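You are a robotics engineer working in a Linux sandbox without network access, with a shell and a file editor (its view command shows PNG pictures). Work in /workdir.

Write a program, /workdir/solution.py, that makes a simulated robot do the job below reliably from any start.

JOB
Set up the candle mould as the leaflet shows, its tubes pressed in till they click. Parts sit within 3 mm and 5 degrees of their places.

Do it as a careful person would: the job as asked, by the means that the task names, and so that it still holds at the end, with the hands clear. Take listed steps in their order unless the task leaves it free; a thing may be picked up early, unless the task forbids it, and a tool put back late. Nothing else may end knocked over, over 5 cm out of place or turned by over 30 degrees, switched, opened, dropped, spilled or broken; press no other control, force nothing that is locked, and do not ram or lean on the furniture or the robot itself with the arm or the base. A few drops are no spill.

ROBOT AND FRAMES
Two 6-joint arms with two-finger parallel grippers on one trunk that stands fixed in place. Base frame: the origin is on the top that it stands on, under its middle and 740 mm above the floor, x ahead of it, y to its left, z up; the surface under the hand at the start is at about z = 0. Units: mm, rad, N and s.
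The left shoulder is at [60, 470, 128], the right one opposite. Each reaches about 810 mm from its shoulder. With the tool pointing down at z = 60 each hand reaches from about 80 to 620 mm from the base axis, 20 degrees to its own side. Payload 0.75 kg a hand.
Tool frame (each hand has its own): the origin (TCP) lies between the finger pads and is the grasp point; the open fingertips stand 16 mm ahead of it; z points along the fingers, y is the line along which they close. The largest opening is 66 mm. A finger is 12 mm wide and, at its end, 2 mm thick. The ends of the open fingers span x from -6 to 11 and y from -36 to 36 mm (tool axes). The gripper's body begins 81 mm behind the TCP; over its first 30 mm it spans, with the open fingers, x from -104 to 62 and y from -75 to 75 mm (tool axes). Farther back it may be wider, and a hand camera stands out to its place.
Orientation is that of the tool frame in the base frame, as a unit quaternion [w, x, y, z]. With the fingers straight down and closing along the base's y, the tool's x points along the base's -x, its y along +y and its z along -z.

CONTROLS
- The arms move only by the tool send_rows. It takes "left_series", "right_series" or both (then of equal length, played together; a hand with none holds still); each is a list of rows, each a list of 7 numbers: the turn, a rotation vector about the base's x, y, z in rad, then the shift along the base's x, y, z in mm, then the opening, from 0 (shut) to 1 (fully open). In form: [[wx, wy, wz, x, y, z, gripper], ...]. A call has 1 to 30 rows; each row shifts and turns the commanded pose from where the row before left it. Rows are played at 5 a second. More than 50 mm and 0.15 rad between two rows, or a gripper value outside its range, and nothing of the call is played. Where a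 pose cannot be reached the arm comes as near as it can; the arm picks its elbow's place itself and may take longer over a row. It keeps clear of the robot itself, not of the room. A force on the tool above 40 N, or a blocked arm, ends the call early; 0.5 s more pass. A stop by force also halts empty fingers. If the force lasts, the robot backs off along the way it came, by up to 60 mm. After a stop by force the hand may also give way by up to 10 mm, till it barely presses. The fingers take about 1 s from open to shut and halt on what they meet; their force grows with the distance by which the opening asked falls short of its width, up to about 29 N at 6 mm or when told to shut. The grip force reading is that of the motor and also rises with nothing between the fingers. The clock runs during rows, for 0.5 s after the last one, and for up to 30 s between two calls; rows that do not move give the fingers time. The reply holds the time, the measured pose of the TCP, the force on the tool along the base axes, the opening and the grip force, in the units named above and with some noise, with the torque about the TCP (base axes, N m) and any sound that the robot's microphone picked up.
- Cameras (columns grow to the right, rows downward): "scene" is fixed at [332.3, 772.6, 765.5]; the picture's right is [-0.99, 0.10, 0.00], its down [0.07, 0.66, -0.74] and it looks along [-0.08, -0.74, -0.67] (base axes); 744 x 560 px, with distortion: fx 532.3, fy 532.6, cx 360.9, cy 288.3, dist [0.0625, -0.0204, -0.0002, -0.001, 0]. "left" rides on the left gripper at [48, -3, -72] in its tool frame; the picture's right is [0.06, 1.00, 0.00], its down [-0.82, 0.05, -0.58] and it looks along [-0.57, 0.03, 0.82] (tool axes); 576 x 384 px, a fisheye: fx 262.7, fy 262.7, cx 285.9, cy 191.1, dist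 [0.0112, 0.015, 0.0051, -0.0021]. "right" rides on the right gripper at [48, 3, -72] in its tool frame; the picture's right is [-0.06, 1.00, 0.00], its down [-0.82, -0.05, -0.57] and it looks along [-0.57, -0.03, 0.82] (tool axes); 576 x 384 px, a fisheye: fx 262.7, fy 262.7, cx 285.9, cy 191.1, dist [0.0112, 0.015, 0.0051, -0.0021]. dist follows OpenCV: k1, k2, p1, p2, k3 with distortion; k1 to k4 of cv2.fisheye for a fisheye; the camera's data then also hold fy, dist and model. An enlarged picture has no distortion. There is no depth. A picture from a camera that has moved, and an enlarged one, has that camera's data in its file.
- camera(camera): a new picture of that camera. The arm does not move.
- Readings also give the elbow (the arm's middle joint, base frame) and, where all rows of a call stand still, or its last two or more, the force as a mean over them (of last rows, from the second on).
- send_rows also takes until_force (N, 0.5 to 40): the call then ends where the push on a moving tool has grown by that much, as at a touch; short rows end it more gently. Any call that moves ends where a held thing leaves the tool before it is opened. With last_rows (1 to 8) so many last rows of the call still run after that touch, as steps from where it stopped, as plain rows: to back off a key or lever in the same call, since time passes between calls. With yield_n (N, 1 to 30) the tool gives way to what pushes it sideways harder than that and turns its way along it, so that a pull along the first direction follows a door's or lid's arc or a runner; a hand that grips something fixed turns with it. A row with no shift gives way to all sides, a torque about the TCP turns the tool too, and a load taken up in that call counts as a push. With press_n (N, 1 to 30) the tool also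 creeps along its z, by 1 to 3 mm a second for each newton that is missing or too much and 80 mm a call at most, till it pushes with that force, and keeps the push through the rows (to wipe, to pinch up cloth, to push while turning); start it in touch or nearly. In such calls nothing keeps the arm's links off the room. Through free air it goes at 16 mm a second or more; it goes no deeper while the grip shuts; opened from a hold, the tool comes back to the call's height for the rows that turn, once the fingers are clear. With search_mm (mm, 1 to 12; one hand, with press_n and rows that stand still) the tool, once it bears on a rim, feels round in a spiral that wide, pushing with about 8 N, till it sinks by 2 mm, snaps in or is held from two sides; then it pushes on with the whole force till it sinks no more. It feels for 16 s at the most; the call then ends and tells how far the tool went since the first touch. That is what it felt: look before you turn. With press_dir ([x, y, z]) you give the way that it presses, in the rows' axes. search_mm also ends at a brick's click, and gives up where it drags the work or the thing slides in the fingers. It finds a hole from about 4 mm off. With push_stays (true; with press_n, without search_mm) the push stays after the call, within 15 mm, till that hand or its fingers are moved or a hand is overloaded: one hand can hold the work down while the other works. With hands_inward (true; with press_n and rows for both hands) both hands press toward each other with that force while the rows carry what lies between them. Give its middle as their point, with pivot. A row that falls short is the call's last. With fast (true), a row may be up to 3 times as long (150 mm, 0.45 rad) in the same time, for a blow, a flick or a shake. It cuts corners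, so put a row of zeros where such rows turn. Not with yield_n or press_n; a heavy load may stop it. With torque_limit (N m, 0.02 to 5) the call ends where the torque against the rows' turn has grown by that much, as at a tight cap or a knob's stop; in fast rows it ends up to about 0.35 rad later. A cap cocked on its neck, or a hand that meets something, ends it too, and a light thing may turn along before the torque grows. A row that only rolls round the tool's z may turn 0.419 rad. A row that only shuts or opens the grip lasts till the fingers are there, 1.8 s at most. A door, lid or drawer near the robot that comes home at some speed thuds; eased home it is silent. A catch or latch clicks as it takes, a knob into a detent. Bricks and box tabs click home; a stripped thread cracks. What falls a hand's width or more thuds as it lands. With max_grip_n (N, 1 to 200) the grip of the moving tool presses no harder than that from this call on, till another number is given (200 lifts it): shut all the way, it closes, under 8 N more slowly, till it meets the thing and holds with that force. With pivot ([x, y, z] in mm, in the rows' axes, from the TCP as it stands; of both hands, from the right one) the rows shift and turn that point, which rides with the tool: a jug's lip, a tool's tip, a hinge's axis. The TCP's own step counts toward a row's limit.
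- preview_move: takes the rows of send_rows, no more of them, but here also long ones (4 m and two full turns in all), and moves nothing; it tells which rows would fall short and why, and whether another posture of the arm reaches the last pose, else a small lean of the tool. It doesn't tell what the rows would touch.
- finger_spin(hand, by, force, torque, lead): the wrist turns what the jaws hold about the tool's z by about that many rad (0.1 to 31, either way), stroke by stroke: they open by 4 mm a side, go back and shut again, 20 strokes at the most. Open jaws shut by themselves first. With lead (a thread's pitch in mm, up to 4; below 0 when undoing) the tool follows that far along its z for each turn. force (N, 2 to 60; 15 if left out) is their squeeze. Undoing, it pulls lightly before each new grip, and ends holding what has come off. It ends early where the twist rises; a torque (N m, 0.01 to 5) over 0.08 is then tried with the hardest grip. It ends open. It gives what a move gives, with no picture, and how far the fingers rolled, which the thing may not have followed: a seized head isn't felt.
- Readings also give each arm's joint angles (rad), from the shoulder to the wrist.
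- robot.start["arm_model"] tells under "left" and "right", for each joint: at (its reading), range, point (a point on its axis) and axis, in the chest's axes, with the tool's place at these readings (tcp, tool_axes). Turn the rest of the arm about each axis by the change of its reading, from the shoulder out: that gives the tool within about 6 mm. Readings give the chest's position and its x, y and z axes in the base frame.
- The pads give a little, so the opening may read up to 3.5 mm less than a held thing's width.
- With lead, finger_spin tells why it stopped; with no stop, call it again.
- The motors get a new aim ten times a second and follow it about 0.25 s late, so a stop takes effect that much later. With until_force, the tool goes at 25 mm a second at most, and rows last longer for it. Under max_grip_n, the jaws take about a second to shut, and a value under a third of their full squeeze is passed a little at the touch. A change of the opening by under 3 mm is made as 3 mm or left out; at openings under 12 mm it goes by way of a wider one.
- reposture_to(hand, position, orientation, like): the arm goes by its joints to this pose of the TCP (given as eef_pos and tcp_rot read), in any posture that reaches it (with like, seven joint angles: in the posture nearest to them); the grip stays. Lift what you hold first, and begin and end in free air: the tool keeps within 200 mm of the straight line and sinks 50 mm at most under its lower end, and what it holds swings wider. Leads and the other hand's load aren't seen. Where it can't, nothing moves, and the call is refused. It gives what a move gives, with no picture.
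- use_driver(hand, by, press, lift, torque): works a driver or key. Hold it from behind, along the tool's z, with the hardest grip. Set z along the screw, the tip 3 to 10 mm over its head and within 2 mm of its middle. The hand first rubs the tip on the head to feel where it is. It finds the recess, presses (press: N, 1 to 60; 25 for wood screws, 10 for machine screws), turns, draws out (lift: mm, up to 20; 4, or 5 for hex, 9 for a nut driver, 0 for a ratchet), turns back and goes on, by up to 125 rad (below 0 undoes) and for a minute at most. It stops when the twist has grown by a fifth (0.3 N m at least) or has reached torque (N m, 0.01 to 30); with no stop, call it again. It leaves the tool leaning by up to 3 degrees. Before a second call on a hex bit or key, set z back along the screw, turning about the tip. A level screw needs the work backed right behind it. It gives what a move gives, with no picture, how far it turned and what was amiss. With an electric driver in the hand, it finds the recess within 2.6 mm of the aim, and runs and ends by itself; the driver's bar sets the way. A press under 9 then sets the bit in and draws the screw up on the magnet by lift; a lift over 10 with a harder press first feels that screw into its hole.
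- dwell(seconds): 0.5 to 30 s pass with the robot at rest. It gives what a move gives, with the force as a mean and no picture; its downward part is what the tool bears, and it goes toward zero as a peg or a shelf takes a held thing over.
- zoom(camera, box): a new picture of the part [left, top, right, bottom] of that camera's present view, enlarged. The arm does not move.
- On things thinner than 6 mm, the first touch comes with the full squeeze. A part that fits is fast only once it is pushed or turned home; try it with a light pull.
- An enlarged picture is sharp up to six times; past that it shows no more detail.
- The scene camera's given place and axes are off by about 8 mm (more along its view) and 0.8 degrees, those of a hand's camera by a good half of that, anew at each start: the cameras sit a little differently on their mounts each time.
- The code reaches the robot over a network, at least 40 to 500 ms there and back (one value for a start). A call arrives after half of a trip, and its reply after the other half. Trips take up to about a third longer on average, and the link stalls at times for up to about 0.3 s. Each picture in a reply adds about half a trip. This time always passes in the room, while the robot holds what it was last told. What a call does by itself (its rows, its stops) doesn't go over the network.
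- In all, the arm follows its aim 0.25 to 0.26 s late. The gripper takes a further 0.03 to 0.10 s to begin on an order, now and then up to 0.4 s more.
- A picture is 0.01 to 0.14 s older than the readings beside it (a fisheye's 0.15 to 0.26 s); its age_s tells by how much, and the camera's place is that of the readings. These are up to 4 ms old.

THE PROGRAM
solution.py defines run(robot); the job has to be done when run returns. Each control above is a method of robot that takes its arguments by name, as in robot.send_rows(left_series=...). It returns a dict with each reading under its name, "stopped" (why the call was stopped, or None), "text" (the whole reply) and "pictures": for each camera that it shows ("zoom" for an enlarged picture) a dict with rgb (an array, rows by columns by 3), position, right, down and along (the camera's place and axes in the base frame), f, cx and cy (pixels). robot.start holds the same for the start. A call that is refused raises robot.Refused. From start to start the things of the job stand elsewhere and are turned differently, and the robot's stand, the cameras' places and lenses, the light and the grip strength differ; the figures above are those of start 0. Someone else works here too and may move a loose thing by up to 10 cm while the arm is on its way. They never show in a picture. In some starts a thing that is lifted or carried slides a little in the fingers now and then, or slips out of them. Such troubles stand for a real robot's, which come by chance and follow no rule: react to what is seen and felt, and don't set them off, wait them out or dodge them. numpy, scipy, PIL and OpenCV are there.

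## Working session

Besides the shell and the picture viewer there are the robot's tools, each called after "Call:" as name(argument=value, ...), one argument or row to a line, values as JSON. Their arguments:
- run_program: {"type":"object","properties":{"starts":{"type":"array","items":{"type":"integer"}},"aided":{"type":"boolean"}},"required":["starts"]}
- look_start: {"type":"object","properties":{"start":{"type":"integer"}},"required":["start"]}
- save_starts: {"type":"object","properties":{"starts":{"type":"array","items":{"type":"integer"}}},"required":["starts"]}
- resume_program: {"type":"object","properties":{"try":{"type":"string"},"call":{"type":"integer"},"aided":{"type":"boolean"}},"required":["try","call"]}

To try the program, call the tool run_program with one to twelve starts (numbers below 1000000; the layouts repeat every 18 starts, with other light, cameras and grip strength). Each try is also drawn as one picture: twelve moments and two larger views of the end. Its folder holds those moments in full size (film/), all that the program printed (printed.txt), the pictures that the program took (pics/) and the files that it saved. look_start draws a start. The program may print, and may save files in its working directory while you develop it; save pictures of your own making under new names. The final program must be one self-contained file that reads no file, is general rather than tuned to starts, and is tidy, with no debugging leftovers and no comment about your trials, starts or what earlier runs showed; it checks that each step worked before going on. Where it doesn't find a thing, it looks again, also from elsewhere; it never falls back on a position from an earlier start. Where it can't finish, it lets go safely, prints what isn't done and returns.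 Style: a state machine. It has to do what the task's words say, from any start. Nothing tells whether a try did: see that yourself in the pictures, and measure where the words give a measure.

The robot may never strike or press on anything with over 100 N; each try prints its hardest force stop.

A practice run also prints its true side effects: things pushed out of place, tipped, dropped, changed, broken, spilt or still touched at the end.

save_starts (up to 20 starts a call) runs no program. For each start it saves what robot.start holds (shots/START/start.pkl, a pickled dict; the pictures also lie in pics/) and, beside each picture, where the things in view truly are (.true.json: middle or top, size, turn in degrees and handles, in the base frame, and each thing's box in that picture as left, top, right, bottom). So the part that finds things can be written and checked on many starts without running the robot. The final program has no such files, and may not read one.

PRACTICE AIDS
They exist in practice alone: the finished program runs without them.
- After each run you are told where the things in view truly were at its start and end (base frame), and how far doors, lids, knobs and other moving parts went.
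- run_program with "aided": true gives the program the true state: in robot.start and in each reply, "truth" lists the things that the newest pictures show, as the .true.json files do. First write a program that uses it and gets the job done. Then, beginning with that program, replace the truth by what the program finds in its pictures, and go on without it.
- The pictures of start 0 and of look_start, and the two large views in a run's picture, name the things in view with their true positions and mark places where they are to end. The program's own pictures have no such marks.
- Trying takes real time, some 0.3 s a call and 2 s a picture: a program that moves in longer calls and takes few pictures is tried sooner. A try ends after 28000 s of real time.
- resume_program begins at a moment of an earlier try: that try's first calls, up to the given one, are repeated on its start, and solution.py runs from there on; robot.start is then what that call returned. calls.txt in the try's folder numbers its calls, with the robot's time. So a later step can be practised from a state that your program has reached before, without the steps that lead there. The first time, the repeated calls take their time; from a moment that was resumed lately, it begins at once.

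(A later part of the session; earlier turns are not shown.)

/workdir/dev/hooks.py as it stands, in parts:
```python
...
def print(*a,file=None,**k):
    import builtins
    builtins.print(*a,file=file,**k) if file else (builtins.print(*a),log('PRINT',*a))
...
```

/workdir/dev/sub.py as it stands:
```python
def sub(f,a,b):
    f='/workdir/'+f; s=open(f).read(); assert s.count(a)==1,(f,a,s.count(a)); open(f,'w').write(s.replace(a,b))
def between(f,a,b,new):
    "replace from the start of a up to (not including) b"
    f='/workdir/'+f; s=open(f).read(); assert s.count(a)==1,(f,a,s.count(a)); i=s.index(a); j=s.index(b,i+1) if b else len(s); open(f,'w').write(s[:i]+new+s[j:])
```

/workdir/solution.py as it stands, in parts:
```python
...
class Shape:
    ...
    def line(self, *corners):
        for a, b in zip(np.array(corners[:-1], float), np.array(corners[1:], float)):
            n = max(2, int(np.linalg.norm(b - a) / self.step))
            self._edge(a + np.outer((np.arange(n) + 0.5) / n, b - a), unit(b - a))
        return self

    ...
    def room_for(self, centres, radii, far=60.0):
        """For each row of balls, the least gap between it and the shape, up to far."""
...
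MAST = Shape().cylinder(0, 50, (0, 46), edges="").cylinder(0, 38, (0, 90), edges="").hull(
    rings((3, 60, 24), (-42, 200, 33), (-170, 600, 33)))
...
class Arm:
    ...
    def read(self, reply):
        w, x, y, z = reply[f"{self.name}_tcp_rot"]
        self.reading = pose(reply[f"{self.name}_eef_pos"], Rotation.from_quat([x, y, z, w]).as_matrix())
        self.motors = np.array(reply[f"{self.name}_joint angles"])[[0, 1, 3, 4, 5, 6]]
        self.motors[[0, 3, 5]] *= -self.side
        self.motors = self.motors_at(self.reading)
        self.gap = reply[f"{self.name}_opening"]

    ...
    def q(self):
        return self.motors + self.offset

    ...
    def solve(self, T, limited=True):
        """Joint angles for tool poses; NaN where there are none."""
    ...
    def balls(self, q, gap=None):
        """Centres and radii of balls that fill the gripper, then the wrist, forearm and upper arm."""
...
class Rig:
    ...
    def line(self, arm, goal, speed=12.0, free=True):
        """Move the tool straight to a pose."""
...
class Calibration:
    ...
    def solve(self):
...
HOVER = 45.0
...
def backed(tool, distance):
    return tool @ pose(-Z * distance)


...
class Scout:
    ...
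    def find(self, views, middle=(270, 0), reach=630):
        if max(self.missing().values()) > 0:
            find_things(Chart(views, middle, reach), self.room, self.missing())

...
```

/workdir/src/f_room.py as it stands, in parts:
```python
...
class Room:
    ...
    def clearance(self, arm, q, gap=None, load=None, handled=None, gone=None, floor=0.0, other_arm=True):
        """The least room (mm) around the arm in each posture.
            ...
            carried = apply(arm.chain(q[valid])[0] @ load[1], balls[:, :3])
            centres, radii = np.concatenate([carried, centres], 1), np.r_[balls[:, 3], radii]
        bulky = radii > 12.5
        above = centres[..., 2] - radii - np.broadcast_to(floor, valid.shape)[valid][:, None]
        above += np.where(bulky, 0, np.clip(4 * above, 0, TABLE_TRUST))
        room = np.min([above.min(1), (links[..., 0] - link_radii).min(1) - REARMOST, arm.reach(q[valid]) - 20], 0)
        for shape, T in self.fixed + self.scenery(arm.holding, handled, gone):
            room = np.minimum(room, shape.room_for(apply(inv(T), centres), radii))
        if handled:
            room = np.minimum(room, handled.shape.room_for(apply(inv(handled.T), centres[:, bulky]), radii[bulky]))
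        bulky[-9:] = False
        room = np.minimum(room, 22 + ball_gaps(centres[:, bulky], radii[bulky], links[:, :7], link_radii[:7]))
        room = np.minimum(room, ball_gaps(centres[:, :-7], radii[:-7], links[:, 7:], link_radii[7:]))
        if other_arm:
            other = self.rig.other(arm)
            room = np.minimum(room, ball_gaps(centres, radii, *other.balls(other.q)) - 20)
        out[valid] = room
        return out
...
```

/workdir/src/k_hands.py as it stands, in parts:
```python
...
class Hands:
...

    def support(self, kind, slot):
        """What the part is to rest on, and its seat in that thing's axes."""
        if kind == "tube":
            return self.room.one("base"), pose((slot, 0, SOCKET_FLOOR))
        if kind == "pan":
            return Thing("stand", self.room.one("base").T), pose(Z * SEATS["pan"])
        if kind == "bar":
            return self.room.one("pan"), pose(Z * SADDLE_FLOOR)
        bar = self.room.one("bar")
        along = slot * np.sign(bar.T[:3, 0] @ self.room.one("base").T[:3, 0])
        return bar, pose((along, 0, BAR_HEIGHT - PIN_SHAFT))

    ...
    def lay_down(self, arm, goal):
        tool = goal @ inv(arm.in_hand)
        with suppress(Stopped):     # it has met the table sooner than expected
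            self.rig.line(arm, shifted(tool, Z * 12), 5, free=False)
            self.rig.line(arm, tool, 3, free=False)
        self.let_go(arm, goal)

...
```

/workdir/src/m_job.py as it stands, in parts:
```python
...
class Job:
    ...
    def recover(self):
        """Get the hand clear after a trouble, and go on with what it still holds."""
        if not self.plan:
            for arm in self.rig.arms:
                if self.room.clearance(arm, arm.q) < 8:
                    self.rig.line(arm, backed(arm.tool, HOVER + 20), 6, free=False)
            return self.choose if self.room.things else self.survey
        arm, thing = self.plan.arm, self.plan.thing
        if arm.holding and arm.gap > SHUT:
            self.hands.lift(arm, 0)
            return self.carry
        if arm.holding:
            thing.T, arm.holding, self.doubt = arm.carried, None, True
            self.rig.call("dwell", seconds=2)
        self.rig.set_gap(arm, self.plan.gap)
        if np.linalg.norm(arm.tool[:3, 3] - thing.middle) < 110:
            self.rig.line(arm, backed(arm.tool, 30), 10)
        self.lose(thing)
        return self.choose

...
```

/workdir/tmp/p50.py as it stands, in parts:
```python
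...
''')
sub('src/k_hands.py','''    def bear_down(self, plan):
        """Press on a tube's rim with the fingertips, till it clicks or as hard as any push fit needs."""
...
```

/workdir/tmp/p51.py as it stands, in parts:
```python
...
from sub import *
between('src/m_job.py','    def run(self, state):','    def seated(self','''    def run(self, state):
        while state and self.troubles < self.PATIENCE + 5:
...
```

```bash
cd /workdir; python3 - <<'EOF'
import sys; sys.path.insert(0,'dev')
from sub import *
sub('src/f_room.py','''        if handled:
            room = np.minimum(room, handled''','''        as_read, sizes = arm.balls(q[valid] - arm.offset, gap)      # the robot avoids its body by its motors' angles
        room = np.minimum(room, np.maximum(MAST.room_for(as_read[:, :-5], sizes[:-5]), 2))
        if handled:
            room = np.minimum(room, handled''')
sub('src/k_hands.py','''    def support(self, kind, slot):''','''    def back_off(self, arm):
        """Draw an empty hand back along its fingers, as far as that gains it room and the robot lets it."""
        tools = np.array([backed(arm.tool, far) for far in np.arange(0, HOVER + 25, 5)])
        room = np.minimum(self.room.clearance(arm, arm.solve(tools, False)), 25)
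        if room[0] < 8 and room.argmax():
            with suppress(Stopped):
                self.rig.line(arm, tools[room.argmax()], 6, free=False)

    def support(self, kind, slot):''')
sub('src/m_job.py','''                if self.room.clearance(arm, arm.q) < 8:
                    self.rig.line(arm, backed(arm.tool, HOVER + 20), 6, free=False)
''','''                self.hands.back_off(arm)
''')
sub('src/m_job.py','''            self.rig.line(arm, backed(arm.tool, 30), 10)
''','''            with suppress(Stopped):
                self.rig.line(arm, backed(arm.tool, 30), 10)
''')
EOF
awk 'length>120{print FILENAME": "FNR}' src/*.py; dev/build.sh dev/hooks.py; cp solution.py tmp/new_hooks.py; timeout 300 python3 tmp/f2.py /workdir/tmp/new_hooks.py; sed -n '/def recover/,/def give_up/p' src/m_job.py; echo /workdir/runs/046_start230/state_182.pkl > tmp/resume_230; python3 - <<'EOF'
b=open('/workdir/runs/046_start230/state_182.pkl','rb').read()
i=b.find(b'state_name'); print(b[i:i+24])
EOF
```

```text
2614 solution.py
046_start230 169 left tube 0.0 offset deg [ 0.8 -0.1  0.  -2.8  1.7 -1.4] mast true [31.3 17.5  2.5] motors [25.1 11.1 -4. ] | replanned (0.0, np.float64(11.5), 28)
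045_start212 189 left tube 0.0 offset deg [ 0.9 -0.3  0.4 -2.9  1.6 -1.4] mast true [26.4 16.4  4.1] motors [19.6 10.5 -1.8] | replanned (0.0, np.float64(13.2), 131)
040_start176 158 left tube 0.0 offset deg [ 1.2 -0.3  0.6 -3.1  1.5 -1.3] mast true [29.4 18.8  9.5] motors [20.7 11.4  2.4] | replanned (0.0, np.float64(11.6), 0)
036_start140 184 left tube 0.0 offset deg [ 1.1 -0.4  0.4 -3.   1.8 -1.6] mast true [29.6 18.4  9.1] motors [21.  11.4  2.3] | replanned (0.0, np.float64(12.1), 0)
    def recover(self):
        """Get the hand clear after a trouble, and go on with what it still holds."""
        if not self.plan:
            for arm in self.rig.arms:
                self.hands.back_off(arm)
            return self.choose if self.room.things else self.survey
        arm, thing = self.plan.arm, self.plan.thing
        if arm.holding and arm.gap > SHUT:
            self.hands.lift(arm, 0)
            return self.carry
        if arm.holding:
            thing.T, arm.holding, self.doubt = arm.carried, None, True
            self.rig.call("dwell", seconds=2)
        self.rig.set_gap(arm, self.plan.gap)
        if np.linalg.norm(arm.tool[:3, 3] - thing.middle) < 110:
            with suppress(Stopped):
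                self.rig.line(arm, backed(arm.tool, 30), 10)
        self.lose(thing)
        return self.choose

    def give_up(self):
b'state_name\x94\x8c\x07release\x94\x8c\x05n'
```

Call:
resume_program(
  try="046_start230",
  call=182,
)

```text
start 230: the program ran to its end; ended at 900 s after 257 calls; force stops 0; side effects: none; picture: runs/047_start230/film.png
truly, at the start (base frame, mm): pouring pan middle [161.0, -279.0, 13.0], turned -80.0 degrees; wick bar middle [359.0, -273.0, 9.0], turned 130.0 degrees; wick pin middle [383.0, 310.0, 79.0], turned -54.0 degrees; wick pin middle [418.0, 262.0, 79.0], turned -54.0 degrees; wick pin middle [453.0, 213.0, 79.0], turned -54.0 degrees; mould tube middle [418.0, 133.0, 14.0], turned 81.0 degrees; mould tube middle [186.0, 29.0, 14.0], turned -12.0 degrees; mould tube middle [243.0, 161.0, 14.0], turned 90.0 degrees; pin block middle [417.0, 261.0, 25.0], turned -54.0 degrees; tube block middle [230.0, 270.0, 11.0], turned -90.0 degrees; leaflet middle [632.0, -113.0, 133.0], turned -81.0 degrees
truly, at the end (base frame, mm): pouring pan middle [260.0, 0.0, 147.0], turned 89.0 degrees; wick bar middle [260.0, 0.0, 158.0], turned -91.0 degrees; wick pin middle [260.0, -1.0, 111.0], turned -133.0 degrees; wick pin middle [260.0, 59.0, 111.0], turned -136.0 degrees; wick pin middle [259.0, -60.0, 111.0], turned -75.0 degrees; mould tube middle [260.0, 60.0, 80.0], turned 167.0 degrees; mould tube middle [260.0, -60.0, 80.0], turned -180.0 degrees; mould tube middle [260.0, 0.0, 80.0], turned -148.0 degrees; pin block middle [416.0, 262.0, 25.0], turned -54.0 degrees; tube block middle [230.0, 270.0, 11.0], turned -90.0 degrees
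release: the arm falls short of a pose
The candle mould is set up.
```

```bash
cd /workdir; rm -f tmp/resume_230; cp -r src bak/src_048
```

```text
(no output)
```

Call:
run_program(
  starts=[231,232,233,234,235,236,237,238,239,248],
)

```text
start 231: the program ran to its end; ended at 833 s after 381 calls; force stops 0; side effects: none; picture: runs/048_start231/film.png
truly, at the start (base frame, mm): pouring pan middle [299.0, -337.0, 13.0], turned -135.0 degrees; wick bar middle [501.0, -132.0, 9.0], turned 170.0 degrees; wick pin middle [380.0, 145.0, 79.0], turned -71.0 degrees; wick pin middle [399.0, 88.0, 79.0], turned -71.0 degrees; wick pin middle [418.0, 31.0, 79.0], turned -71.0 degrees; mould tube middle [169.0, 277.0, 14.0], turned 18.0 degrees; mould tube middle [160.0, -3.0, 14.0], turned -58.0 degrees; mould tube middle [495.0, 344.0, 14.0], turned 124.0 degrees; pin block middle [397.0, 88.0, 25.0], turned -71.0 degrees; tube block middle [280.0, 220.0, 11.0], turned -90.0 degrees; leaflet middle [713.0, -126.0, 133.0], turned -89.0 degrees
truly, at the end (base frame, mm): pouring pan middle [310.0, -50.0, 147.0], turned 90.0 degrees; wick bar middle [310.0, -50.0, 158.0], turned -90.0 degrees; wick pin middle [310.0, 10.0, 111.0], turned -17.0 degrees; wick pin middle [310.0, -50.0, 111.0], turned -16.0 degrees; wick pin middle [310.0, -109.0, 111.0], turned -80.0 degrees; mould tube middle [310.0, -50.0, 80.0], turned 144.0 degrees; mould tube middle [310.0, -110.0, 80.0], turned 57.0 degrees; mould tube middle [310.0, 10.0, 80.0], turned 61.0 degrees; tube block middle [280.0, 220.0, 11.0], turned -90.0 degrees
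carry: stopped in row 4 (left hand): the held thing left the tool; the commanded pose is now the measured one
The candle mould is set up.

start 232: the program ran to its end; ended at 899 s after 429 calls; force stops 0; side effects: none; picture: runs/048_start232/film.png
truly, at the start (base frame, mm): pouring pan middle [331.0, 244.0, 13.0], turned 112.0 degrees; wick bar middle [-18.0, 169.0, 9.0], turned 10.0 degrees; wick pin middle [57.0, -302.0, 79.0], turned 106.0 degrees; wick pin middle [41.0, -245.0, 79.0], turned 106.0 degrees; wick pin middle [24.0, -187.0, 79.0], turned 106.0 degrees; mould tube middle [210.0, -83.0, 14.0], turned 156.0 degrees; mould tube middle [355.0, -256.0, 14.0], turned -87.0 degrees; mould tube middle [317.0, 32.0, 14.0], turned 105.0 degrees; tube block middle [170.0, -270.0, 11.0], turned 90.0 degrees; pin block middle [42.0, -245.0, 25.0], turned 106.0 degrees
truly, at the end (base frame, mm): pouring pan middle [140.0, 1.0, 147.0], turned 90.0 degrees; wick bar middle [141.0, 1.0, 158.0], turned -90.0 degrees; wick pin middle [140.0, 61.0, 111.0], turned 89.0 degrees; wick pin middle [140.0, 2.0, 111.0], turned 29.0 degrees; wick pin middle [140.0, -59.0, 111.0], turned 48.0 degrees; mould tube middle [140.0, -60.0, 80.0], turned -75.0 degrees; mould tube middle [140.0, 60.0, 80.0], turned -104.0 degrees; mould tube middle [140.0, 0.0, 80.0], turned -13.0 degrees; tube block middle [170.0, -270.0, 11.0], turned 90.0 degrees
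The candle mould is set up.

start 233: the program ran to its end; ended at 1061 s after 474 calls; force stops 0; side effects: none; picture: runs/048_start233/film.png
truly, at the start (base frame, mm): pouring pan middle [190.0, -224.0, 13.0], turned 104.0 degrees; wick bar middle [432.0, -234.0, 9.0], turned -131.0 degrees; wick pin middle [470.0, 160.0, 79.0], turned -91.0 degrees; wick pin middle [469.0, 100.0, 79.0], turned -91.0 degrees; wick pin middle [468.0, 40.0, 79.0], turned -91.0 degrees; mould tube middle [401.0, 281.0, 14.0], turned 9.0 degrees; mould tube middle [209.0, 385.0, 14.0], turned -167.0 degrees; mould tube middle [382.0, -179.0, 14.0], turned 81.0 degrees; tube block middle [280.0, 220.0, 11.0], turned -90.0 degrees; pin block middle [468.0, 101.0, 25.0], turned -91.0 degrees; leaflet middle [666.0, 9.0, 133.0], turned -79.0 degrees
truly, at the end (base frame, mm): pouring pan middle [310.0, -50.0, 147.0], turned -90.0 degrees; wick bar middle [310.0, -51.0, 158.0], turned 90.0 degrees; wick pin middle [310.0, -50.0, 111.0], turned -75.0 degrees; wick pin middle [309.0, 9.0, 111.0], turned -80.0 degrees; wick pin middle [311.0, -110.0, 111.0], turned -77.0 degrees; mould tube middle [310.0, -50.0, 80.0], turned -11.0 degrees; mould tube middle [310.0, 10.0, 80.0], turned -15.0 degrees; mould tube middle [310.0, -110.0, 80.0], turned -178.0 degrees; tube block middle [280.0, 220.0, 11.0], turned -90.0 degrees
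take: the tube is not under the hand
The candle mould is set up.

start 234: the program ran to its end; ended at 935 s after 422 calls; force stops 0; side effects: none; picture: runs/048_start234/film.png
truly, at the start (base frame, mm): pouring pan middle [304.0, 391.0, 13.0], turned 9.0 degrees; wick bar middle [25.0, 196.0, 9.0], turned 128.0 degrees; wick pin middle [11.0, -237.0, 79.0], turned 95.0 degrees; wick pin middle [6.0, -178.0, 79.0], turned 95.0 degrees; wick pin middle [2.0, -118.0, 79.0], turned 95.0 degrees; mould tube middle [311.0, -255.0, 14.0], turned -22.0 degrees; mould tube middle [211.0, -273.0, 14.0], turned -178.0 degrees; mould tube middle [255.0, 132.0, 14.0], turned -169.0 degrees; tube block middle [299.0, -165.0, 11.0], turned 71.0 degrees; pin block middle [7.0, -178.0, 25.0], turned 94.0 degrees
truly, at the end (base frame, mm): pouring pan middle [191.0, 49.0, 147.0], turned -90.0 degrees; wick bar middle [190.0, 49.0, 158.0], turned -90.0 degrees; wick pin middle [190.0, -10.0, 111.0], turned 17.0 degrees; wick pin middle [190.0, 49.0, 111.0], turned 41.0 degrees; wick pin middle [190.0, 109.0, 111.0], turned 124.0 degrees; mould tube middle [190.0, 110.0, 80.0], turned -120.0 degrees; mould tube middle [190.0, 50.0, 80.0], turned 180.0 degrees; mould tube middle [190.0, -10.0, 80.0], turned -92.0 degrees; tube block middle [299.0, -165.0, 11.0], turned 71.0 degrees
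check: the tube does not sit in its place
The candle mould is set up.

start 235: the program ran to its end; ended at 865 s after 398 calls; force stops 0; side effects: none; picture: runs/048_start235/film.png
truly, at the start (base frame, mm): pouring pan middle [328.0, 230.0, 13.0], turned -2.0 degrees; wick bar middle [145.0, 138.0, 9.0], turned 15.0 degrees; wick pin middle [99.0, -309.0, 79.0], turned 90.0 degrees; wick pin middle [99.0, -249.0, 79.0], turned 90.0 degrees; wick pin middle [99.0, -189.0, 79.0], turned 90.0 degrees; mould tube middle [164.0, -308.0, 14.0], turned 7.0 degrees; mould tube middle [267.0, -430.0, 14.0], turned 89.0 degrees; mould tube middle [-34.0, -180.0, 14.0], turned -14.0 degrees; tube block middle [220.0, -270.0, 11.0], turned 90.0 degrees; pin block middle [100.0, -250.0, 25.0], turned 90.0 degrees
truly, at the end (base frame, mm): pouring pan middle [190.0, -1.0, 147.0], turned 90.0 degrees; wick bar middle [190.0, -1.0, 158.0], turned -90.0 degrees; wick pin middle [191.0, -1.0, 111.0], turned 17.0 degrees; wick pin middle [190.0, 59.0, 111.0], turned 76.0 degrees; wick pin middle [191.0, -60.0, 111.0], turned -158.0 degrees; mould tube middle [190.0, 0.0, 80.0], turned -107.0 degrees; mould tube middle [190.0, -60.0, 80.0], turned -118.0 degrees; mould tube middle [190.0, 60.0, 80.0], turned -104.0 degrees; tube block middle [220.0, -270.0, 11.0], turned 90.0 degrees; pin block middle [100.0, -250.0, 25.0], turned 90.0 degrees
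take: the tube is not under the hand
The candle mould is set up.

start 236: the program ran to its end; ended at 727 s after 375 calls; force stops 0; side effects: none; picture: runs/048_start236/film.png
truly, at the start (base frame, mm): pouring pan middle [193.0, -308.0, 13.0], turned 135.0 degrees; wick bar middle [438.0, -159.0, 9.0], turned -161.0 degrees; wick pin middle [536.0, 260.0, 79.0], turned -99.0 degrees; wick pin middle [526.0, 201.0, 79.0], turned -99.0 degrees; wick pin middle [517.0, 142.0, 79.0], turned -99.0 degrees; mould tube middle [418.0, 178.0, 14.0], turned -110.0 degrees; mould tube middle [281.0, 491.0, 14.0], turned 47.0 degrees; mould tube middle [381.0, 284.0, 14.0], turned 167.0 degrees; tube block middle [280.0, 320.0, 11.0], turned -90.0 degrees; pin block middle [525.0, 202.0, 25.0], turned -99.0 degrees; leaflet middle [700.0, 18.0, 133.0], turned -93.0 degrees
truly, at the end (base frame, mm): pouring pan middle [311.0, 50.0, 147.0], turned 90.0 degrees; wick bar middle [311.0, 50.0, 158.0], turned -90.0 degrees; wick pin middle [311.0, 110.0, 111.0], turned -64.0 degrees; wick pin middle [310.0, 50.0, 111.0], turned -65.0 degrees; wick pin middle [311.0, -10.0, 111.0], turned -73.0 degrees; mould tube middle [310.0, -10.0, 80.0], turned -28.0 degrees; mould tube middle [310.0, 50.0, 80.0], turned -1.0 degrees; mould tube middle [310.0, 110.0, 80.0], turned -13.0 degrees; tube block middle [280.0, 320.0, 11.0], turned -90.0 degrees; pin block middle [526.0, 202.0, 25.0], turned -99.0 degrees
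The candle mould is set up.

start 237: the program ran to its end; ended at 916 s after 365 calls; force stops 0; side effects: none; picture: runs/048_start237/film.png
truly, at the start (base frame, mm): pouring pan middle [283.0, -318.0, 13.0], turned 135.0 degrees; wick bar middle [170.0, -18.0, 9.0], turned 100.0 degrees; wick pin middle [517.0, 226.0, 79.0], turned -119.0 degrees; wick pin middle [487.0, 174.0, 79.0], turned -119.0 degrees; wick pin middle [458.0, 122.0, 79.0], turned -119.0 degrees; mould tube middle [527.0, 340.0, 14.0], turned 25.0 degrees; mould tube middle [149.0, 165.0, 14.0], turned 32.0 degrees; mould tube middle [280.0, 378.0, 14.0], turned 95.0 degrees; leaflet middle [691.0, -141.0, 133.0], turned -89.0 degrees; pin block middle [487.0, 175.0, 25.0], turned -119.0 degrees; tube block middle [280.0, 220.0, 11.0], turned -90.0 degrees
truly, at the end (base frame, mm): pouring pan middle [311.0, -51.0, 147.0], turned 90.0 degrees; wick bar middle [310.0, -51.0, 158.0], turned 90.0 degrees; wick pin middle [309.0, 9.0, 111.0], turned -103.0 degrees; wick pin middle [310.0, -51.0, 111.0], turned -91.0 degrees; wick pin middle [311.0, -111.0, 111.0], turned -104.0 degrees; mould tube middle [310.0, 10.0, 80.0], turned 45.0 degrees; mould tube middle [310.0, -110.0, 80.0], turned -174.0 degrees; mould tube middle [310.0, -50.0, 80.0], turned -16.0 degrees; tube block middle [280.0, 220.0, 11.0], turned -90.0 degrees; pin block middle [487.0, 175.0, 25.0], turned -119.0 degrees
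The candle mould is set up.

start 238: the program ran to its end; ended at 722 s after 354 calls; force stops 0; side effects: none; picture: runs/048_start238/film.png
truly, at the start (base frame, mm): pouring pan middle [198.0, -256.0, 13.0], turned 122.0 degrees; wick bar middle [387.0, -409.0, 9.0], turned 123.0 degrees; wick pin middle [387.0, 245.0, 79.0], turned -102.0 degrees; wick pin middle [374.0, 186.0, 79.0], turned -102.0 degrees; wick pin middle [362.0, 127.0, 79.0], turned -102.0 degrees; mould tube middle [148.0, -32.0, 14.0], turned -66.0 degrees; mould tube middle [253.0, 402.0, 14.0], turned 21.0 degrees; mould tube middle [243.0, -46.0, 14.0], turned -10.0 degrees; tube block middle [280.0, 220.0, 11.0], turned -90.0 degrees; pin block middle [373.0, 187.0, 25.0], turned -102.0 degrees; leaflet middle [568.0, -71.0, 133.0], turned -98.0 degrees
truly, at the end (base frame, mm): pouring pan middle [310.0, -51.0, 147.0], turned -91.0 degrees; wick bar middle [310.0, -51.0, 158.0], turned 89.0 degrees; wick pin middle [311.0, -51.0, 111.0], turned -90.0 degrees; wick pin middle [310.0, 9.0, 111.0], turned -37.0 degrees; wick pin middle [309.0, -111.0, 111.0], turned -52.0 degrees; mould tube middle [310.0, 10.0, 80.0], turned 59.0 degrees; mould tube middle [310.0, -50.0, 80.0], turned 87.0 degrees; mould tube middle [310.0, -110.0, 80.0], turned 180.0 degrees; tube block middle [280.0, 220.0, 11.0], turned -90.0 degrees; pin block middle [373.0, 186.0, 25.0], turned -102.0 degrees
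The candle mould is set up.

start 239: the program ran to its end; ended at 910 s after 442 calls; force stops 0; side effects: none; picture: runs/048_start239/film.png
truly, at the start (base frame, mm): pouring pan middle [492.0, -353.0, 13.0], turned 157.0 degrees; wick bar middle [391.0, -218.0, 9.0], turned 167.0 degrees; wick pin middle [359.0, 306.0, 79.0], turned -67.0 degrees; wick pin middle [383.0, 251.0, 79.0], turned -67.0 degrees; wick pin middle [407.0, 196.0, 79.0], turned -67.0 degrees; mould tube middle [325.0, 101.0, 14.0], turned -83.0 degrees; mould tube middle [164.0, -2.0, 14.0], turned -53.0 degrees; mould tube middle [185.0, 186.0, 14.0], turned 163.0 degrees; tube block middle [280.0, 220.0, 11.0], turned -90.0 degrees; pin block middle [381.0, 251.0, 25.0], turned -67.0 degrees; leaflet middle [667.0, -29.0, 133.0], turned -77.0 degrees
truly, at the end (base frame, mm): pouring pan middle [310.0, -51.0, 147.0], turned -90.0 degrees; wick bar middle [310.0, -51.0, 158.0], turned -90.0 degrees; wick pin middle [310.0, 8.0, 111.0], turned -54.0 degrees; wick pin middle [310.0, -52.0, 111.0], turned -170.0 degrees; wick pin middle [310.0, -112.0, 111.0], turned -100.0 degrees; mould tube middle [310.0, 10.0, 80.0], turned 26.0 degrees; mould tube middle [310.0, -110.0, 80.0], turned -23.0 degrees; mould tube middle [310.0, -50.0, 80.0], turned -101.0 degrees; pin block middle [381.0, 252.0, 25.0], turned -66.0 degrees; tube block middle [280.0, 220.0, 11.0], turned -90.0 degrees
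carry: stopped in row 8 (left hand): the held thing left the tool; the commanded pose is now the measured one
take: stopped in row 9 (right hand): the held thing left the tool; the commanded pose is now the measured one
The candle mould is set up.

start 248: the program ran to its end; ended at 923 s after 425 calls; force stops 0; side effects: none; picture: runs/048_start248/film.png
truly, at the start (base frame, mm): pouring pan middle [161.0, -279.0, 13.0], turned -80.0 degrees; wick bar middle [359.0, -273.0, 9.0], turned 130.0 degrees; wick pin middle [383.0, 310.0, 79.0], turned -54.0 degrees; wick pin middle [418.0, 262.0, 79.0], turned -54.0 degrees; wick pin middle [453.0, 213.0, 79.0], turned -54.0 degrees; mould tube middle [418.0, 133.0, 14.0], turned 81.0 degrees; mould tube middle [186.0, 29.0, 14.0], turned -12.0 degrees; mould tube middle [243.0, 161.0, 14.0], turned 90.0 degrees; pin block middle [417.0, 261.0, 25.0], turned -54.0 degrees; tube block middle [230.0, 270.0, 11.0], turned -90.0 degrees; leaflet middle [632.0, -113.0, 133.0], turned -81.0 degrees
truly, at the end (base frame, mm): pouring pan middle [260.0, -1.0, 147.0], turned 91.0 degrees; wick bar middle [259.0, -2.0, 158.0], turned -89.0 degrees; wick pin middle [259.0, 58.0, 111.0], turned -127.0 degrees; wick pin middle [258.0, -2.0, 111.0], turned -127.0 degrees; wick pin middle [259.0, -62.0, 111.0], turned -58.0 degrees; mould tube middle [260.0, 60.0, 80.0], turned 80.0 degrees; mould tube middle [260.0, -60.0, 80.0], turned -179.0 degrees; mould tube middle [260.0, 0.0, 80.0], turned -162.0 degrees; pin block middle [417.0, 261.0, 25.0], turned -54.0 degrees; tube block middle [230.0, 270.0, 11.0], turned -90.0 degrees
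take: the bar is not under the hand
The candle mould is set up.
```

```bash
cd /workdir; for d in runs/048_start*; do echo "== $d"; grep -h "GAUGE\|SHOVE\|Trace\|HEARD.*pop" $d/out.txt | cut -c1-120; done; echo; sed -n '/>> gauge/,$p' runs/048_start248/out.txt | cut -c1-140; echo; grep -B32 -A3 "does not sit" runs/048_start234/out.txt | cut -c1-150
```

```text
== runs/048_start231
[380]    GAUGE right [-96. -66. 311.] [(-110, 0.8, 0.7), (-50, 0.8, -0.1), (10, 1.0, 0.4)]
== runs/048_start232
[407]    GAUGE right [-99. -65. 313.] [(-60, 1.5, 2.1), (0, 0.6, 1.9), (60, 0.2, 1.8)]
[407]    SHOVE right -60 [-1.5 -2.1 -0. ] 4.0
[428]    GAUGE right [-97. -67. 312.] [(-60, 0.5, 0.9), (0, 0.5, 1.9), (60, 0.2, 1.7)]
== runs/048_start233
[448]    GAUGE left [-98.  65. 311.] [(-110, 2.0, -0.9), (-50, 1.5, -2.1), (10, -0.2, -1.2)]
[448]    SHOVE right -50 [-1.5  2.1 -0. ] 13.7
[473]    GAUGE right [-97. -64. 311.] [(-110, 0.9, -0.1), (-50, -0.4, 0.0), (10, -0.9, -0.5)]
== runs/048_start234
[421]    GAUGE left [-97.  63. 309.] [(-10, -0.1, -0.8), (50, -0.1, -1.1), (110, 0.5, -0.8)]
== runs/048_start235
[397]    GAUGE right [-99. -64. 311.] [(-60, 0.9, -0.2), (0, 1.3, -0.7), (60, -0.0, -0.7)]
== runs/048_start236
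[374]    GAUGE left [-98.  63. 310.] [(-10, 1.0, 0.2), (50, 0.7, -0.2), (110, 1.2, -0.2)]
== runs/048_start237
[341]    GAUGE right [-98. -66. 311.] [(-110, 1.1, -1.0), (-50, 1.3, -1.0), (10, 2.4, -0.9)]
[341]    SHOVE left 10 [-2.4  0.9 -0. ] 22.3
[362]    GAUGE left [-103.   -0.  321.] []
[364]    GAUGE left [-71.  92. 381.] [(-110, 1.0, -0.7), (-50, 0.3, -1.2), (10, -0.6, -0.9)]
== runs/048_start238
[353]    GAUGE right [-97. -65. 309.] [(-110, -0.7, -0.6), (-50, 1.3, -0.7), (10, 0.7, -0.0)]
== runs/048_start239
[441]    GAUGE right [-98. -64. 312.] [(-110, 0.4, -1.8), (-50, 0.5, -1.3), (10, 0.1, -1.8)]
== runs/048_start248
[423]    GAUGE left [-98.  65. 310.] [(-60, -0.3, -1.9), (0, -1.1, -1.5), (60, -0.6, -1.8)]

[421] >> gauge 907s c3 
[423]    fit227 gauge stand 0.87 n495 m0.63 [ 0.1  0.3  0.4  1.5 -0.3  1.2]
[423]    fit228 gauge pin 0.77 n71 m0.42 [-0.   0.  -0.  -0.6 -1.8  0. ]
[423]    fit229 gauge pin 0.91 n79 m0.51 [-0.   0.  -0.  -0.3 -1.9  0. ]
[423]    fit230 gauge pin 0.92 n79 m0.54 [-0.   0.  -0.  -1.1 -1.5  0. ]
[423]    GAUGE left [-98.  65. 310.] [(-60, -0.3, -1.9), (0, -1.1, -1.5), (60, -0.6, -1.8)]
[423] >> finish 913s c3 
[425] >> report 923s c3 
[425] PRINT The candle mould is set up.
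[425] END real 855 cpu 123 MB 229

[75]    fit36 measure_held tube 0.84 n135 m0.50 [ 0.2 -0.1  0.   0.1  0.3 -0.1]
[75]    fit37 measure base 0.85 n285 m0.57 [-0.3  0.  -0.1 -0.9 -0.1  1.5]
[77]    settle 1.0 -> [-0.2  0.1  0.5] [-0.   0.1  0.1] 1
[78]    fit38 measure_held tube 0.87 n135 m0.51 [-0.1  0.  -0.  -0.  -0.1  0. ]
[78]    fit39 measure base 0.85 n290 m0.59 [-0.3  0.1 -0.1 -0.8 -0.2  1.8]
[78]    lined [-0.1  0.1 -0.  -0.2  0.  21. ] [-0.2, 0.1, -2.7] 23.9 32.7 []
[79]    settle 8.2 -> [-3.6 -5.6  4.8] [-1.1  0.3  0.2] 0
[79]    lowered True [-1.1  0.3  0.2 -3.6 -5.9  4.8] [-2.7, -3.3, 0.0] 23.9 32.8 []
[79] >> press 215s c0 
[80]    push 14 [-0.9  0.3 -0.  -3.4 -4.7  4.1]  [-1.32, -3.64, 12.42] 23.9 32.8 []
[81]    push 24 [-0.8  0.5  0.2 -3.3 -4.6  3.7]  [-1.7, -1.0, 17.06] 23.9 33.1 []
[82]    push 31 [-0.9  0.5  0.2 -3.2 -4.7  3.2]  [1.91, -4.49, 20.05] 23.9 33.3 []
[83]    push 38 [-0.8  0.6  0.3 -2.9 -4.3  2.7]  [0.68, -3.4, 22.69] 23.9 33.1 []
[84] >> release 226s c0 
[87]    fit40 measure base 0.89 n398 m0.65 [-0.3 -0.  -0.1 -0.8 -0.2  1.7]
[87]    fit41 inspect tube 0.35 n183 m0.21 [-0.2 -0.7  0.  -0.3 -0.8  0.9]
[87]    fit42 inspect tube 0.95 n128 m0.55 [ 7.4 -3.9 -0.   0.6  1.2  5.4]
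[87]    inspect False tube [ 7.4 -3.9 -0.   0.6  1.2  5.4]
[87] >> choose 230s c0 
[87] >> check 230s c0 
[90]    fit43 measure base 0.81 n398 m0.61 [ 0.1  0.2 -0.2 -0.8  1.2  2.3]
[90]    fit44 inspect tube 0.15 n210 m0.08 [ 0.  -0.2 -0.  -0.9  1.2 -0.7]
[90]    fit45 inspect tube 0.95 n216 m0.62 [ 7.  -4.1  0.   0.6  0.3  4.3]
[90]    inspect False tube [ 7.  -4.1  0.   0.6  0.3  4.3]
[92]    fit46 measure base 0.83 n584 m0.62 [-0.   0.2 -0.2 -0.9  0.6  1.4]
[92]    fit47 inspect tube 0.22 n199 m0.11 [ 0.2  0.3  0.   2.1  0.1 -0.4]
[92]    fit48 inspect tube 0.93 n221 m0.62 [ 7.2 -4.1  0.   0.7  1.   5.4]
[92]    inspect False tube [ 7.2 -4.1  0.   0.7  1.   5.4]
[94]    fit49 measure base 0.89 n568 m0.70 [-0.1  0.5  0.  -0.9  1.   1.4]
[94]    fit50 inspect tube 0.11 n205 m0.05 [ 0.2 -0.  -0.  -1.  -0.1 -0.2]
[94]    fit51 inspect tube 0.55 n202 m0.34 [  5.6   6.5  -0.5 -14.2   0.2 -10.3]
[94]    inspect False tube 
[94] PRINT check: the tube does not sit in its place
[94] >> choose 249s c0 
[94] >> take 249s c0 ('left', 'tube', array([186.,  45.,  85.]), -60.0, np.float64(4.6), np.float64(45.9))
[99]    fit52 measure tube 0.97 n212 m0.71 [ 0.   0.1  0.3 -1.   0.7  1.7]
```

```bash
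cd /workdir; ls; cat dev/build.sh; wc -l src/*.py; grep -n "AIM\|GAUGINGS" src/*.py; grep -n "def gauge" -A60 src/k_hands.py
```

```text
__pycache__
bak
dev
pics
runs
shots
solution.py
src
start0
tmp
#!/bin/bash
cd /workdir; cat src/[a-y]_*.py "$@" > solution.py; python3 -m py_compile solution.py && wc -l solution.py
    97 src/a_geom.py
   165 src/b_shape.py
   169 src/c_parts.py
   234 src/d_view.py
   292 src/e_arm.py
   163 src/f_room.py
   275 src/g_find.py
   100 src/h_calib.py
   261 src/i_plan.py
   213 src/j_scout.py
   247 src/k_hands.py
   280 src/m_job.py
  2496 total
src/m_job.py:12:    GAUGINGS = 5    # times that it measures the finished mould at the most
src/m_job.py:13:    AIM, TOLERANCE = 2.0, 3.0   # mm by which a pin stands beside its place: as it is left, and as the job allows
src/m_job.py:75:            return self.gauge if self.gaugings < self.GAUGINGS else self.finish
src/m_job.py:210:                return self.centre if self.farthest_off() > self.AIM and self.gaugings < self.GAUGINGS else self.finish
236:    def gauge(self, arm, pins):
237-        """For each pin, the level shift that would bring it over its socket; nothing if the view doesn't tell."""
238-        stand = Thing("stand", self.room.one("base").T)
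239-        view = self.rig.view(arm, np.vstack([surround(thing.shape, thing.T, 4) for thing in (stand, *pins)]))
240-        fit = self.scout.fit_near(view, stand, stand.T, 3, 1.5, 3, 0.4)
241-        if not fit.good(0.7, 260):
242-            return {}
243-        place_view(view, stand.T @ inv(fit.T))
244-        fits = {pin: self.scout.fit_near(view, pin, pin.T, 1.5, 0.1, 0.1, 0.1) for pin in pins}
245-        if not all(fit.good(0.7) for fit in fits.values()):
246-            return {}
247-        return {pin: (pin.T - fit.T)[:3, 3] * (1, 1, 0) for pin, fit in fits.items()}
```

```bash
cd /workdir; cat src/m_job.py
```

```text
# ------------------------------------------------------------------ the job

ORDER = (("tube", SLOTS), ("pan", (0.0,)), ("bar", (0.0,)), ("pin", SLOTS))


class Job:
    """A state machine: each state is a method that does one step and gives the next state."""
    PATIENCE = 12   # troubles that it bears without getting any further
    PRESSES = 24    # times that it presses on a tube at the most
    GAUGINGS = 5    # times that it measures the finished mould at the most
    AIM, TOLERANCE = 2.0, 3.0   # mm by which a pin stands beside its place: as it is left, and as the job allows

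    def __init__(self, robot):
        self.rig = Rig(robot)
        self.room = Room(self.rig)
        self.scout, self.planner = Scout(self.rig, self.room), Planner(self.room)
        self.hands = Hands(self.rig, self.room, self.scout)
        self.plan = self.last_seen = None
        self.troubles = self.furthest = self.misfits = self.presses = self.gaugings = 0
        self.tried_grasps, self.unproven, self.shifts, self.doubt = [], [], {}, False

    def run(self, state):
        while state and self.troubles < self.PATIENCE + 5:
            try:
                state = state()
            except Exception as trouble:    # whatever goes wrong, the hands have to end clear
                print(f"{state.__name__}: {trouble}")
                self.troubles += 1
                self.doubt |= isinstance(trouble, (Misplaced, Stopped))
                state = self.recover if self.troubles < self.PATIENCE else self.give_up
        self.report()

    def seated(self, *kinds):
        return [thing for thing in self.room.things if thing.slot is not None and thing.kind in kinds]

    def due(self):
        """The kind of part whose turn it is, and its empty places."""
        for kind, slots in ORDER:
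            empty = [slot for slot in slots if all(thing.slot != slot for thing in self.seated(kind))]
            if empty:
                return kind, empty
        return None, []

    def unpressed(self):
        return max(len(self.seated("tube")) - self.rig.clicked, 0)

    def press_is_due(self):
        """Tubes are pressed home before the pan goes on; those that come loose later, at the very end."""
        return self.unpressed() and self.presses < self.PRESSES and not (self.due()[0] and self.seated("pan"))

    def farthest_off(self):
        return max(map(np.linalg.norm, self.shifts.values()), default=np.inf)

    def lose(self, thing):
        self.last_seen = thing.middle * (1, 1, 0)
        if thing in self.room.things:
            self.room.things.remove(thing)

    def survey(self):
        if not self.scout.first_survey():
            raise Failed("the base cannot be found")
        return self.choose

    def choose(self):
        self.plan, (kind, slots) = None, self.due()
        if self.doubt:
            return self.check
        if len(self.seated(*PART_BALLS)) > self.furthest:
            self.furthest, self.troubles = len(self.seated(*PART_BALLS)), 0
        if self.press_is_due():
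            return self.press_down
        if kind is None:
            return self.gauge if self.gaugings < self.GAUGINGS else self.finish
        loose = [thing for thing in self.room.all(kind) if thing.slot is None]
        if len(loose) < len(slots):
            return self.search
        for thing in loose:
            if not thing.sure and not (kind == "pin" and thing.upright) and not self.scout.examine(thing):
                self.lose(thing)
                self.room.mirages.append(thing)
                raise Failed(f"the {kind} is not where it was")
        plans = [plan for thing in loose for plan in self.planner.plans(thing, slots)]
        plans = plans or [plan for thing in loose for plan in self.planner.last_resorts(thing)]
        if not plans:
            loose[0].sure = False
            raise Failed(f"no hand can take the {kind}")
        self.planner.look_ahead(plans, loose, slots)
        self.plan = min(plans, key=lambda plan: plan.cost + 12 * sum(
            np.abs(twist_between(tool, plan.thing.T @ plan.grasp) / (0.2, 0.2, 0.2, 9, 9, 9)).max() < 1
            for tool in self.tried_grasps))
        return self.take

    def search(self):
        kind, views, tried = self.due()[0], [], []
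        for view in self.scout.search_views(self.last_seen):
            self.scout.refresh(view)
            views = [*views[-3:], view]
            if self.scout.missing()[kind] > 0 and len(views) > 1:
                self.scout.hunt(kind, views, tried)
            if self.scout.missing()[kind] <= 0:
                return self.choose
        self.room.mirages.clear()
        raise Misplaced(f"a {kind} cannot be found")

    def take(self):
        plan, self.misfits = self.plan, 0
        self.tried_grasps.append(plan.thing.T @ plan.grasp)
        self.hands.approach(plan)
        self.hands.grasp(plan)
        self.hands.lift(plan.arm, LIFTS[plan.thing.kind])
        return self.carry

    def carry(self):
        arm, thing = self.plan.arm, self.plan.thing
        if self.misfits > 4:
            return self.put_down
        if not self.scout.find_held(arm):
            self.misfits += 2
            self.scout.park(arm)
            raise Failed(f"the {thing.kind} cannot be made out in the hand")
        held = replace(self.plan, grasp=inv(arm.in_hand))
        plans = self.planner.finished([held], self.due()[1])
        if not plans:
            return self.put_down if thing.kind == "tube" else self.hand_over
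        self.plan = min(plans, key=lambda plan: plan.cost + 10 * (plan.slot != held.slot))
        self.misfits += 1
        self.scout.take_turn(arm)
        self.hands.go_above(arm, shifted(self.plan.goal @ held.grasp, Z * ENTRIES[thing.kind]), (35, 22))
        return self.set_in

    def hand_over(self):
        giver, self.misfits = self.plan.arm, self.misfits + 1
        found = self.planner.handing_over(giver, self.due()[1])
        if not found:
            return self.put_down
        try:
            self.hands.pass_on(giver, *found)
        finally:
            self.plan = self.plan if giver.holding else found[1]
        return self.carry

    def set_in(self):
        plan = self.plan
        plan.goal = self.hands.line_up(plan)
        if not self.hands.lower(plan.arm, plan.goal):
            raise Failed(f"the {plan.thing.kind} does not go in")
        return self.press if plan.thing.kind == "tube" else self.release

    def press(self):
        self.presses += 1
        if self.hands.press_held(self.plan.arm, self.plan.goal, min(self.rig.clicked, len(self.seated("tube")))):
            self.plan.thing.pressed = self.presses
        return self.release

    def release(self):
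        plan, self.plan = self.plan, None
        plan.thing.slot = plan.slot
        self.hands.let_go(plan.arm, plan.goal)
        self.doubt |= not self.hands.inspect(plan.arm, plan.thing)[0]
        self.doubt |= self.due()[0] is None and not self.unpressed()
        return self.choose

    def press_down(self):
        """The sounds don't tell which tube is loose, so the tubes are pressed from above in turn."""
        tube = min(self.seated("tube"), key=lambda tube: tube.pressed)
        tube.pressed = self.presses = self.presses + 1
        plan = self.planner.pressing(tube)
        if not np.isfinite(plan.cost):
            raise Misplaced("no hand can press on the tube")
        self.hands.bear_down(plan)
        self.doubt = self.due()[0] is None and not self.unpressed()
        return self.choose

    def check(self):
        """Look over the mould: its parts may have left their places, and a lost one may have fallen in."""
        kind, slots = self.due()
        lost = [Thing(kind, self.planner.seat(kind, slot), slot) for slot in slots if self.scout.missing()[kind] > 0]
        self.unproven, elsewhere = self.seated("pan", "bar", "pin") or self.seated("tube"), {}
        for arm in self.scout.face(apply(self.room.one("base").T, Z * SEATS["bar"]), 200, 0.7, self.room.things):
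            view = self.rig.view(arm) if lost else None
            fallen = [thing for thing in lost if agreement([view], thing, self.room.scenery()) > 0.45][:1]
            self.room.things += fallen
            self.unproven, lost = self.unproven + fallen, []
            verdicts = {thing: self.hands.inspect(arm, thing) for thing in self.unproven}
            elsewhere.update({thing: T for thing, (_, T) in verdicts.items() if T is not None})
            self.unproven = [thing for thing, (sits, _) in verdicts.items() if not sits]
            if not self.unproven:
                break
        self.doubt = False
        for kind, _ in reversed(ORDER):     # a part is taken anew only if nothing rests on it
            for thing in [thing for thing in self.unproven if thing.kind == kind]:
                self.unproven.remove(thing)
                thing.T, thing.slot, thing.pressed = elsewhere.get(thing, thing.T), None, 0
                self.troubles += 1
                print(f"check: the {kind} does not sit in its place")
                if thing not in elsewhere:
                    self.lose(thing)
            if self.seated(kind):
                break
        return self.choose if self.troubles < self.PATIENCE else self.give_up

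    def gauge(self):
        """Each part has some play on the one below, and that adds up: measure the pins against the sockets."""
        self.gaugings, self.shifts, base = self.gaugings + 1, {}, self.room.one("base").T
        for arm in self.scout.face(apply(base, Z * SEATS["bar"]), 200, 0.6, self.room.things, along=base[:3, 1]):
            self.shifts = self.hands.gauge(arm, self.seated("pin"))
            if self.shifts:
                return self.centre if self.farthest_off() > self.AIM and self.gaugings < self.GAUGINGS else self.finish
        raise Misplaced("the pins cannot be measured")

    def centre(self):
        """Shove the pin that is farthest off to its place; it takes the bar and the pan along."""
        pin, shift = max(self.shifts.items(), key=lambda item: np.linalg.norm(item[1]))
        plan = self.planner.shoving(pin, shift)
        if not np.isfinite(plan.cost):
            return self.finish
        self.doubt, self.shifts = True, {}
        self.hands.shove(plan, shift)
        return self.choose

    def put_down(self):
        arm = self.plan.arm
        goal = self.planner.resting_place(arm, self.due()[1])
        if goal is None:
            self.scout.park(arm)
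            raise Failed(f"the {arm.holding.kind} cannot be laid down")
        self.hands.go_above(arm, goal @ inv(arm.in_hand), (60, 40))
        self.hands.lay_down(arm, goal)
        self.troubles += 1
        return self.choose if self.troubles < self.PATIENCE else self.give_up

    def recover(self):
        """Get the hand clear after a trouble, and go on with what it still holds."""
        if not self.plan:
            for arm in self.rig.arms:
                self.hands.back_off(arm)
            return self.choose if self.room.things else self.survey
        arm, thing = self.plan.arm, self.plan.thing
        if arm.holding and arm.gap > SHUT:
            self.hands.lift(arm, 0)
            return self.carry
        if arm.holding:
            thing.T, arm.holding, self.doubt = arm.carried, None, True
            self.rig.call("dwell", seconds=2)
        self.rig.set_gap(arm, self.plan.gap)
        if np.linalg.norm(arm.tool[:3, 3] - thing.middle) < 110:
            with suppress(Stopped):
                self.rig.line(arm, backed(arm.tool, 30), 10)
        self.lose(thing)
        return self.choose

    def give_up(self):
        """Lay down what a hand still holds: in a free place or, failing that, right below."""
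        arm = self.plan and self.plan.arm
        if arm and arm.holding and self.troubles < self.PATIENCE + 2:
            return self.put_down if self.recover() == self.carry else self.finish
        if arm and arm.holding:
            self.hands.lay_down(arm, self.planner.place_below(arm))
        return self.finish

    def finish(self):
        for arm in sorted(self.rig.arms, key=lambda arm: abs(arm.tool[1, 3])):
            self.scout.park(arm)
        return self.choose if self.troubles < self.PATIENCE and self.press_is_due() else None

    def report(self):
        undone = [f"{len(slots) - len(self.seated(kind))} {kind}(s) not set in"
                  for kind, slots in ORDER if len(self.seated(kind)) < len(slots)]
        undone += [f"{self.unpressed()} tube(s) not heard to click"] * bool(self.unpressed())
        undone += [f"the {thing.kind} not seen to sit right" for thing in self.unproven]
        if self.farthest_off() > self.TOLERANCE:
            undone.append("the pins not measured to be in their places")
        print("Not done: " + ", ".join(undone) if undone else "The candle mould is set up.")


def run(robot):
    job = Job(robot)
    job.run(job.survey)
```

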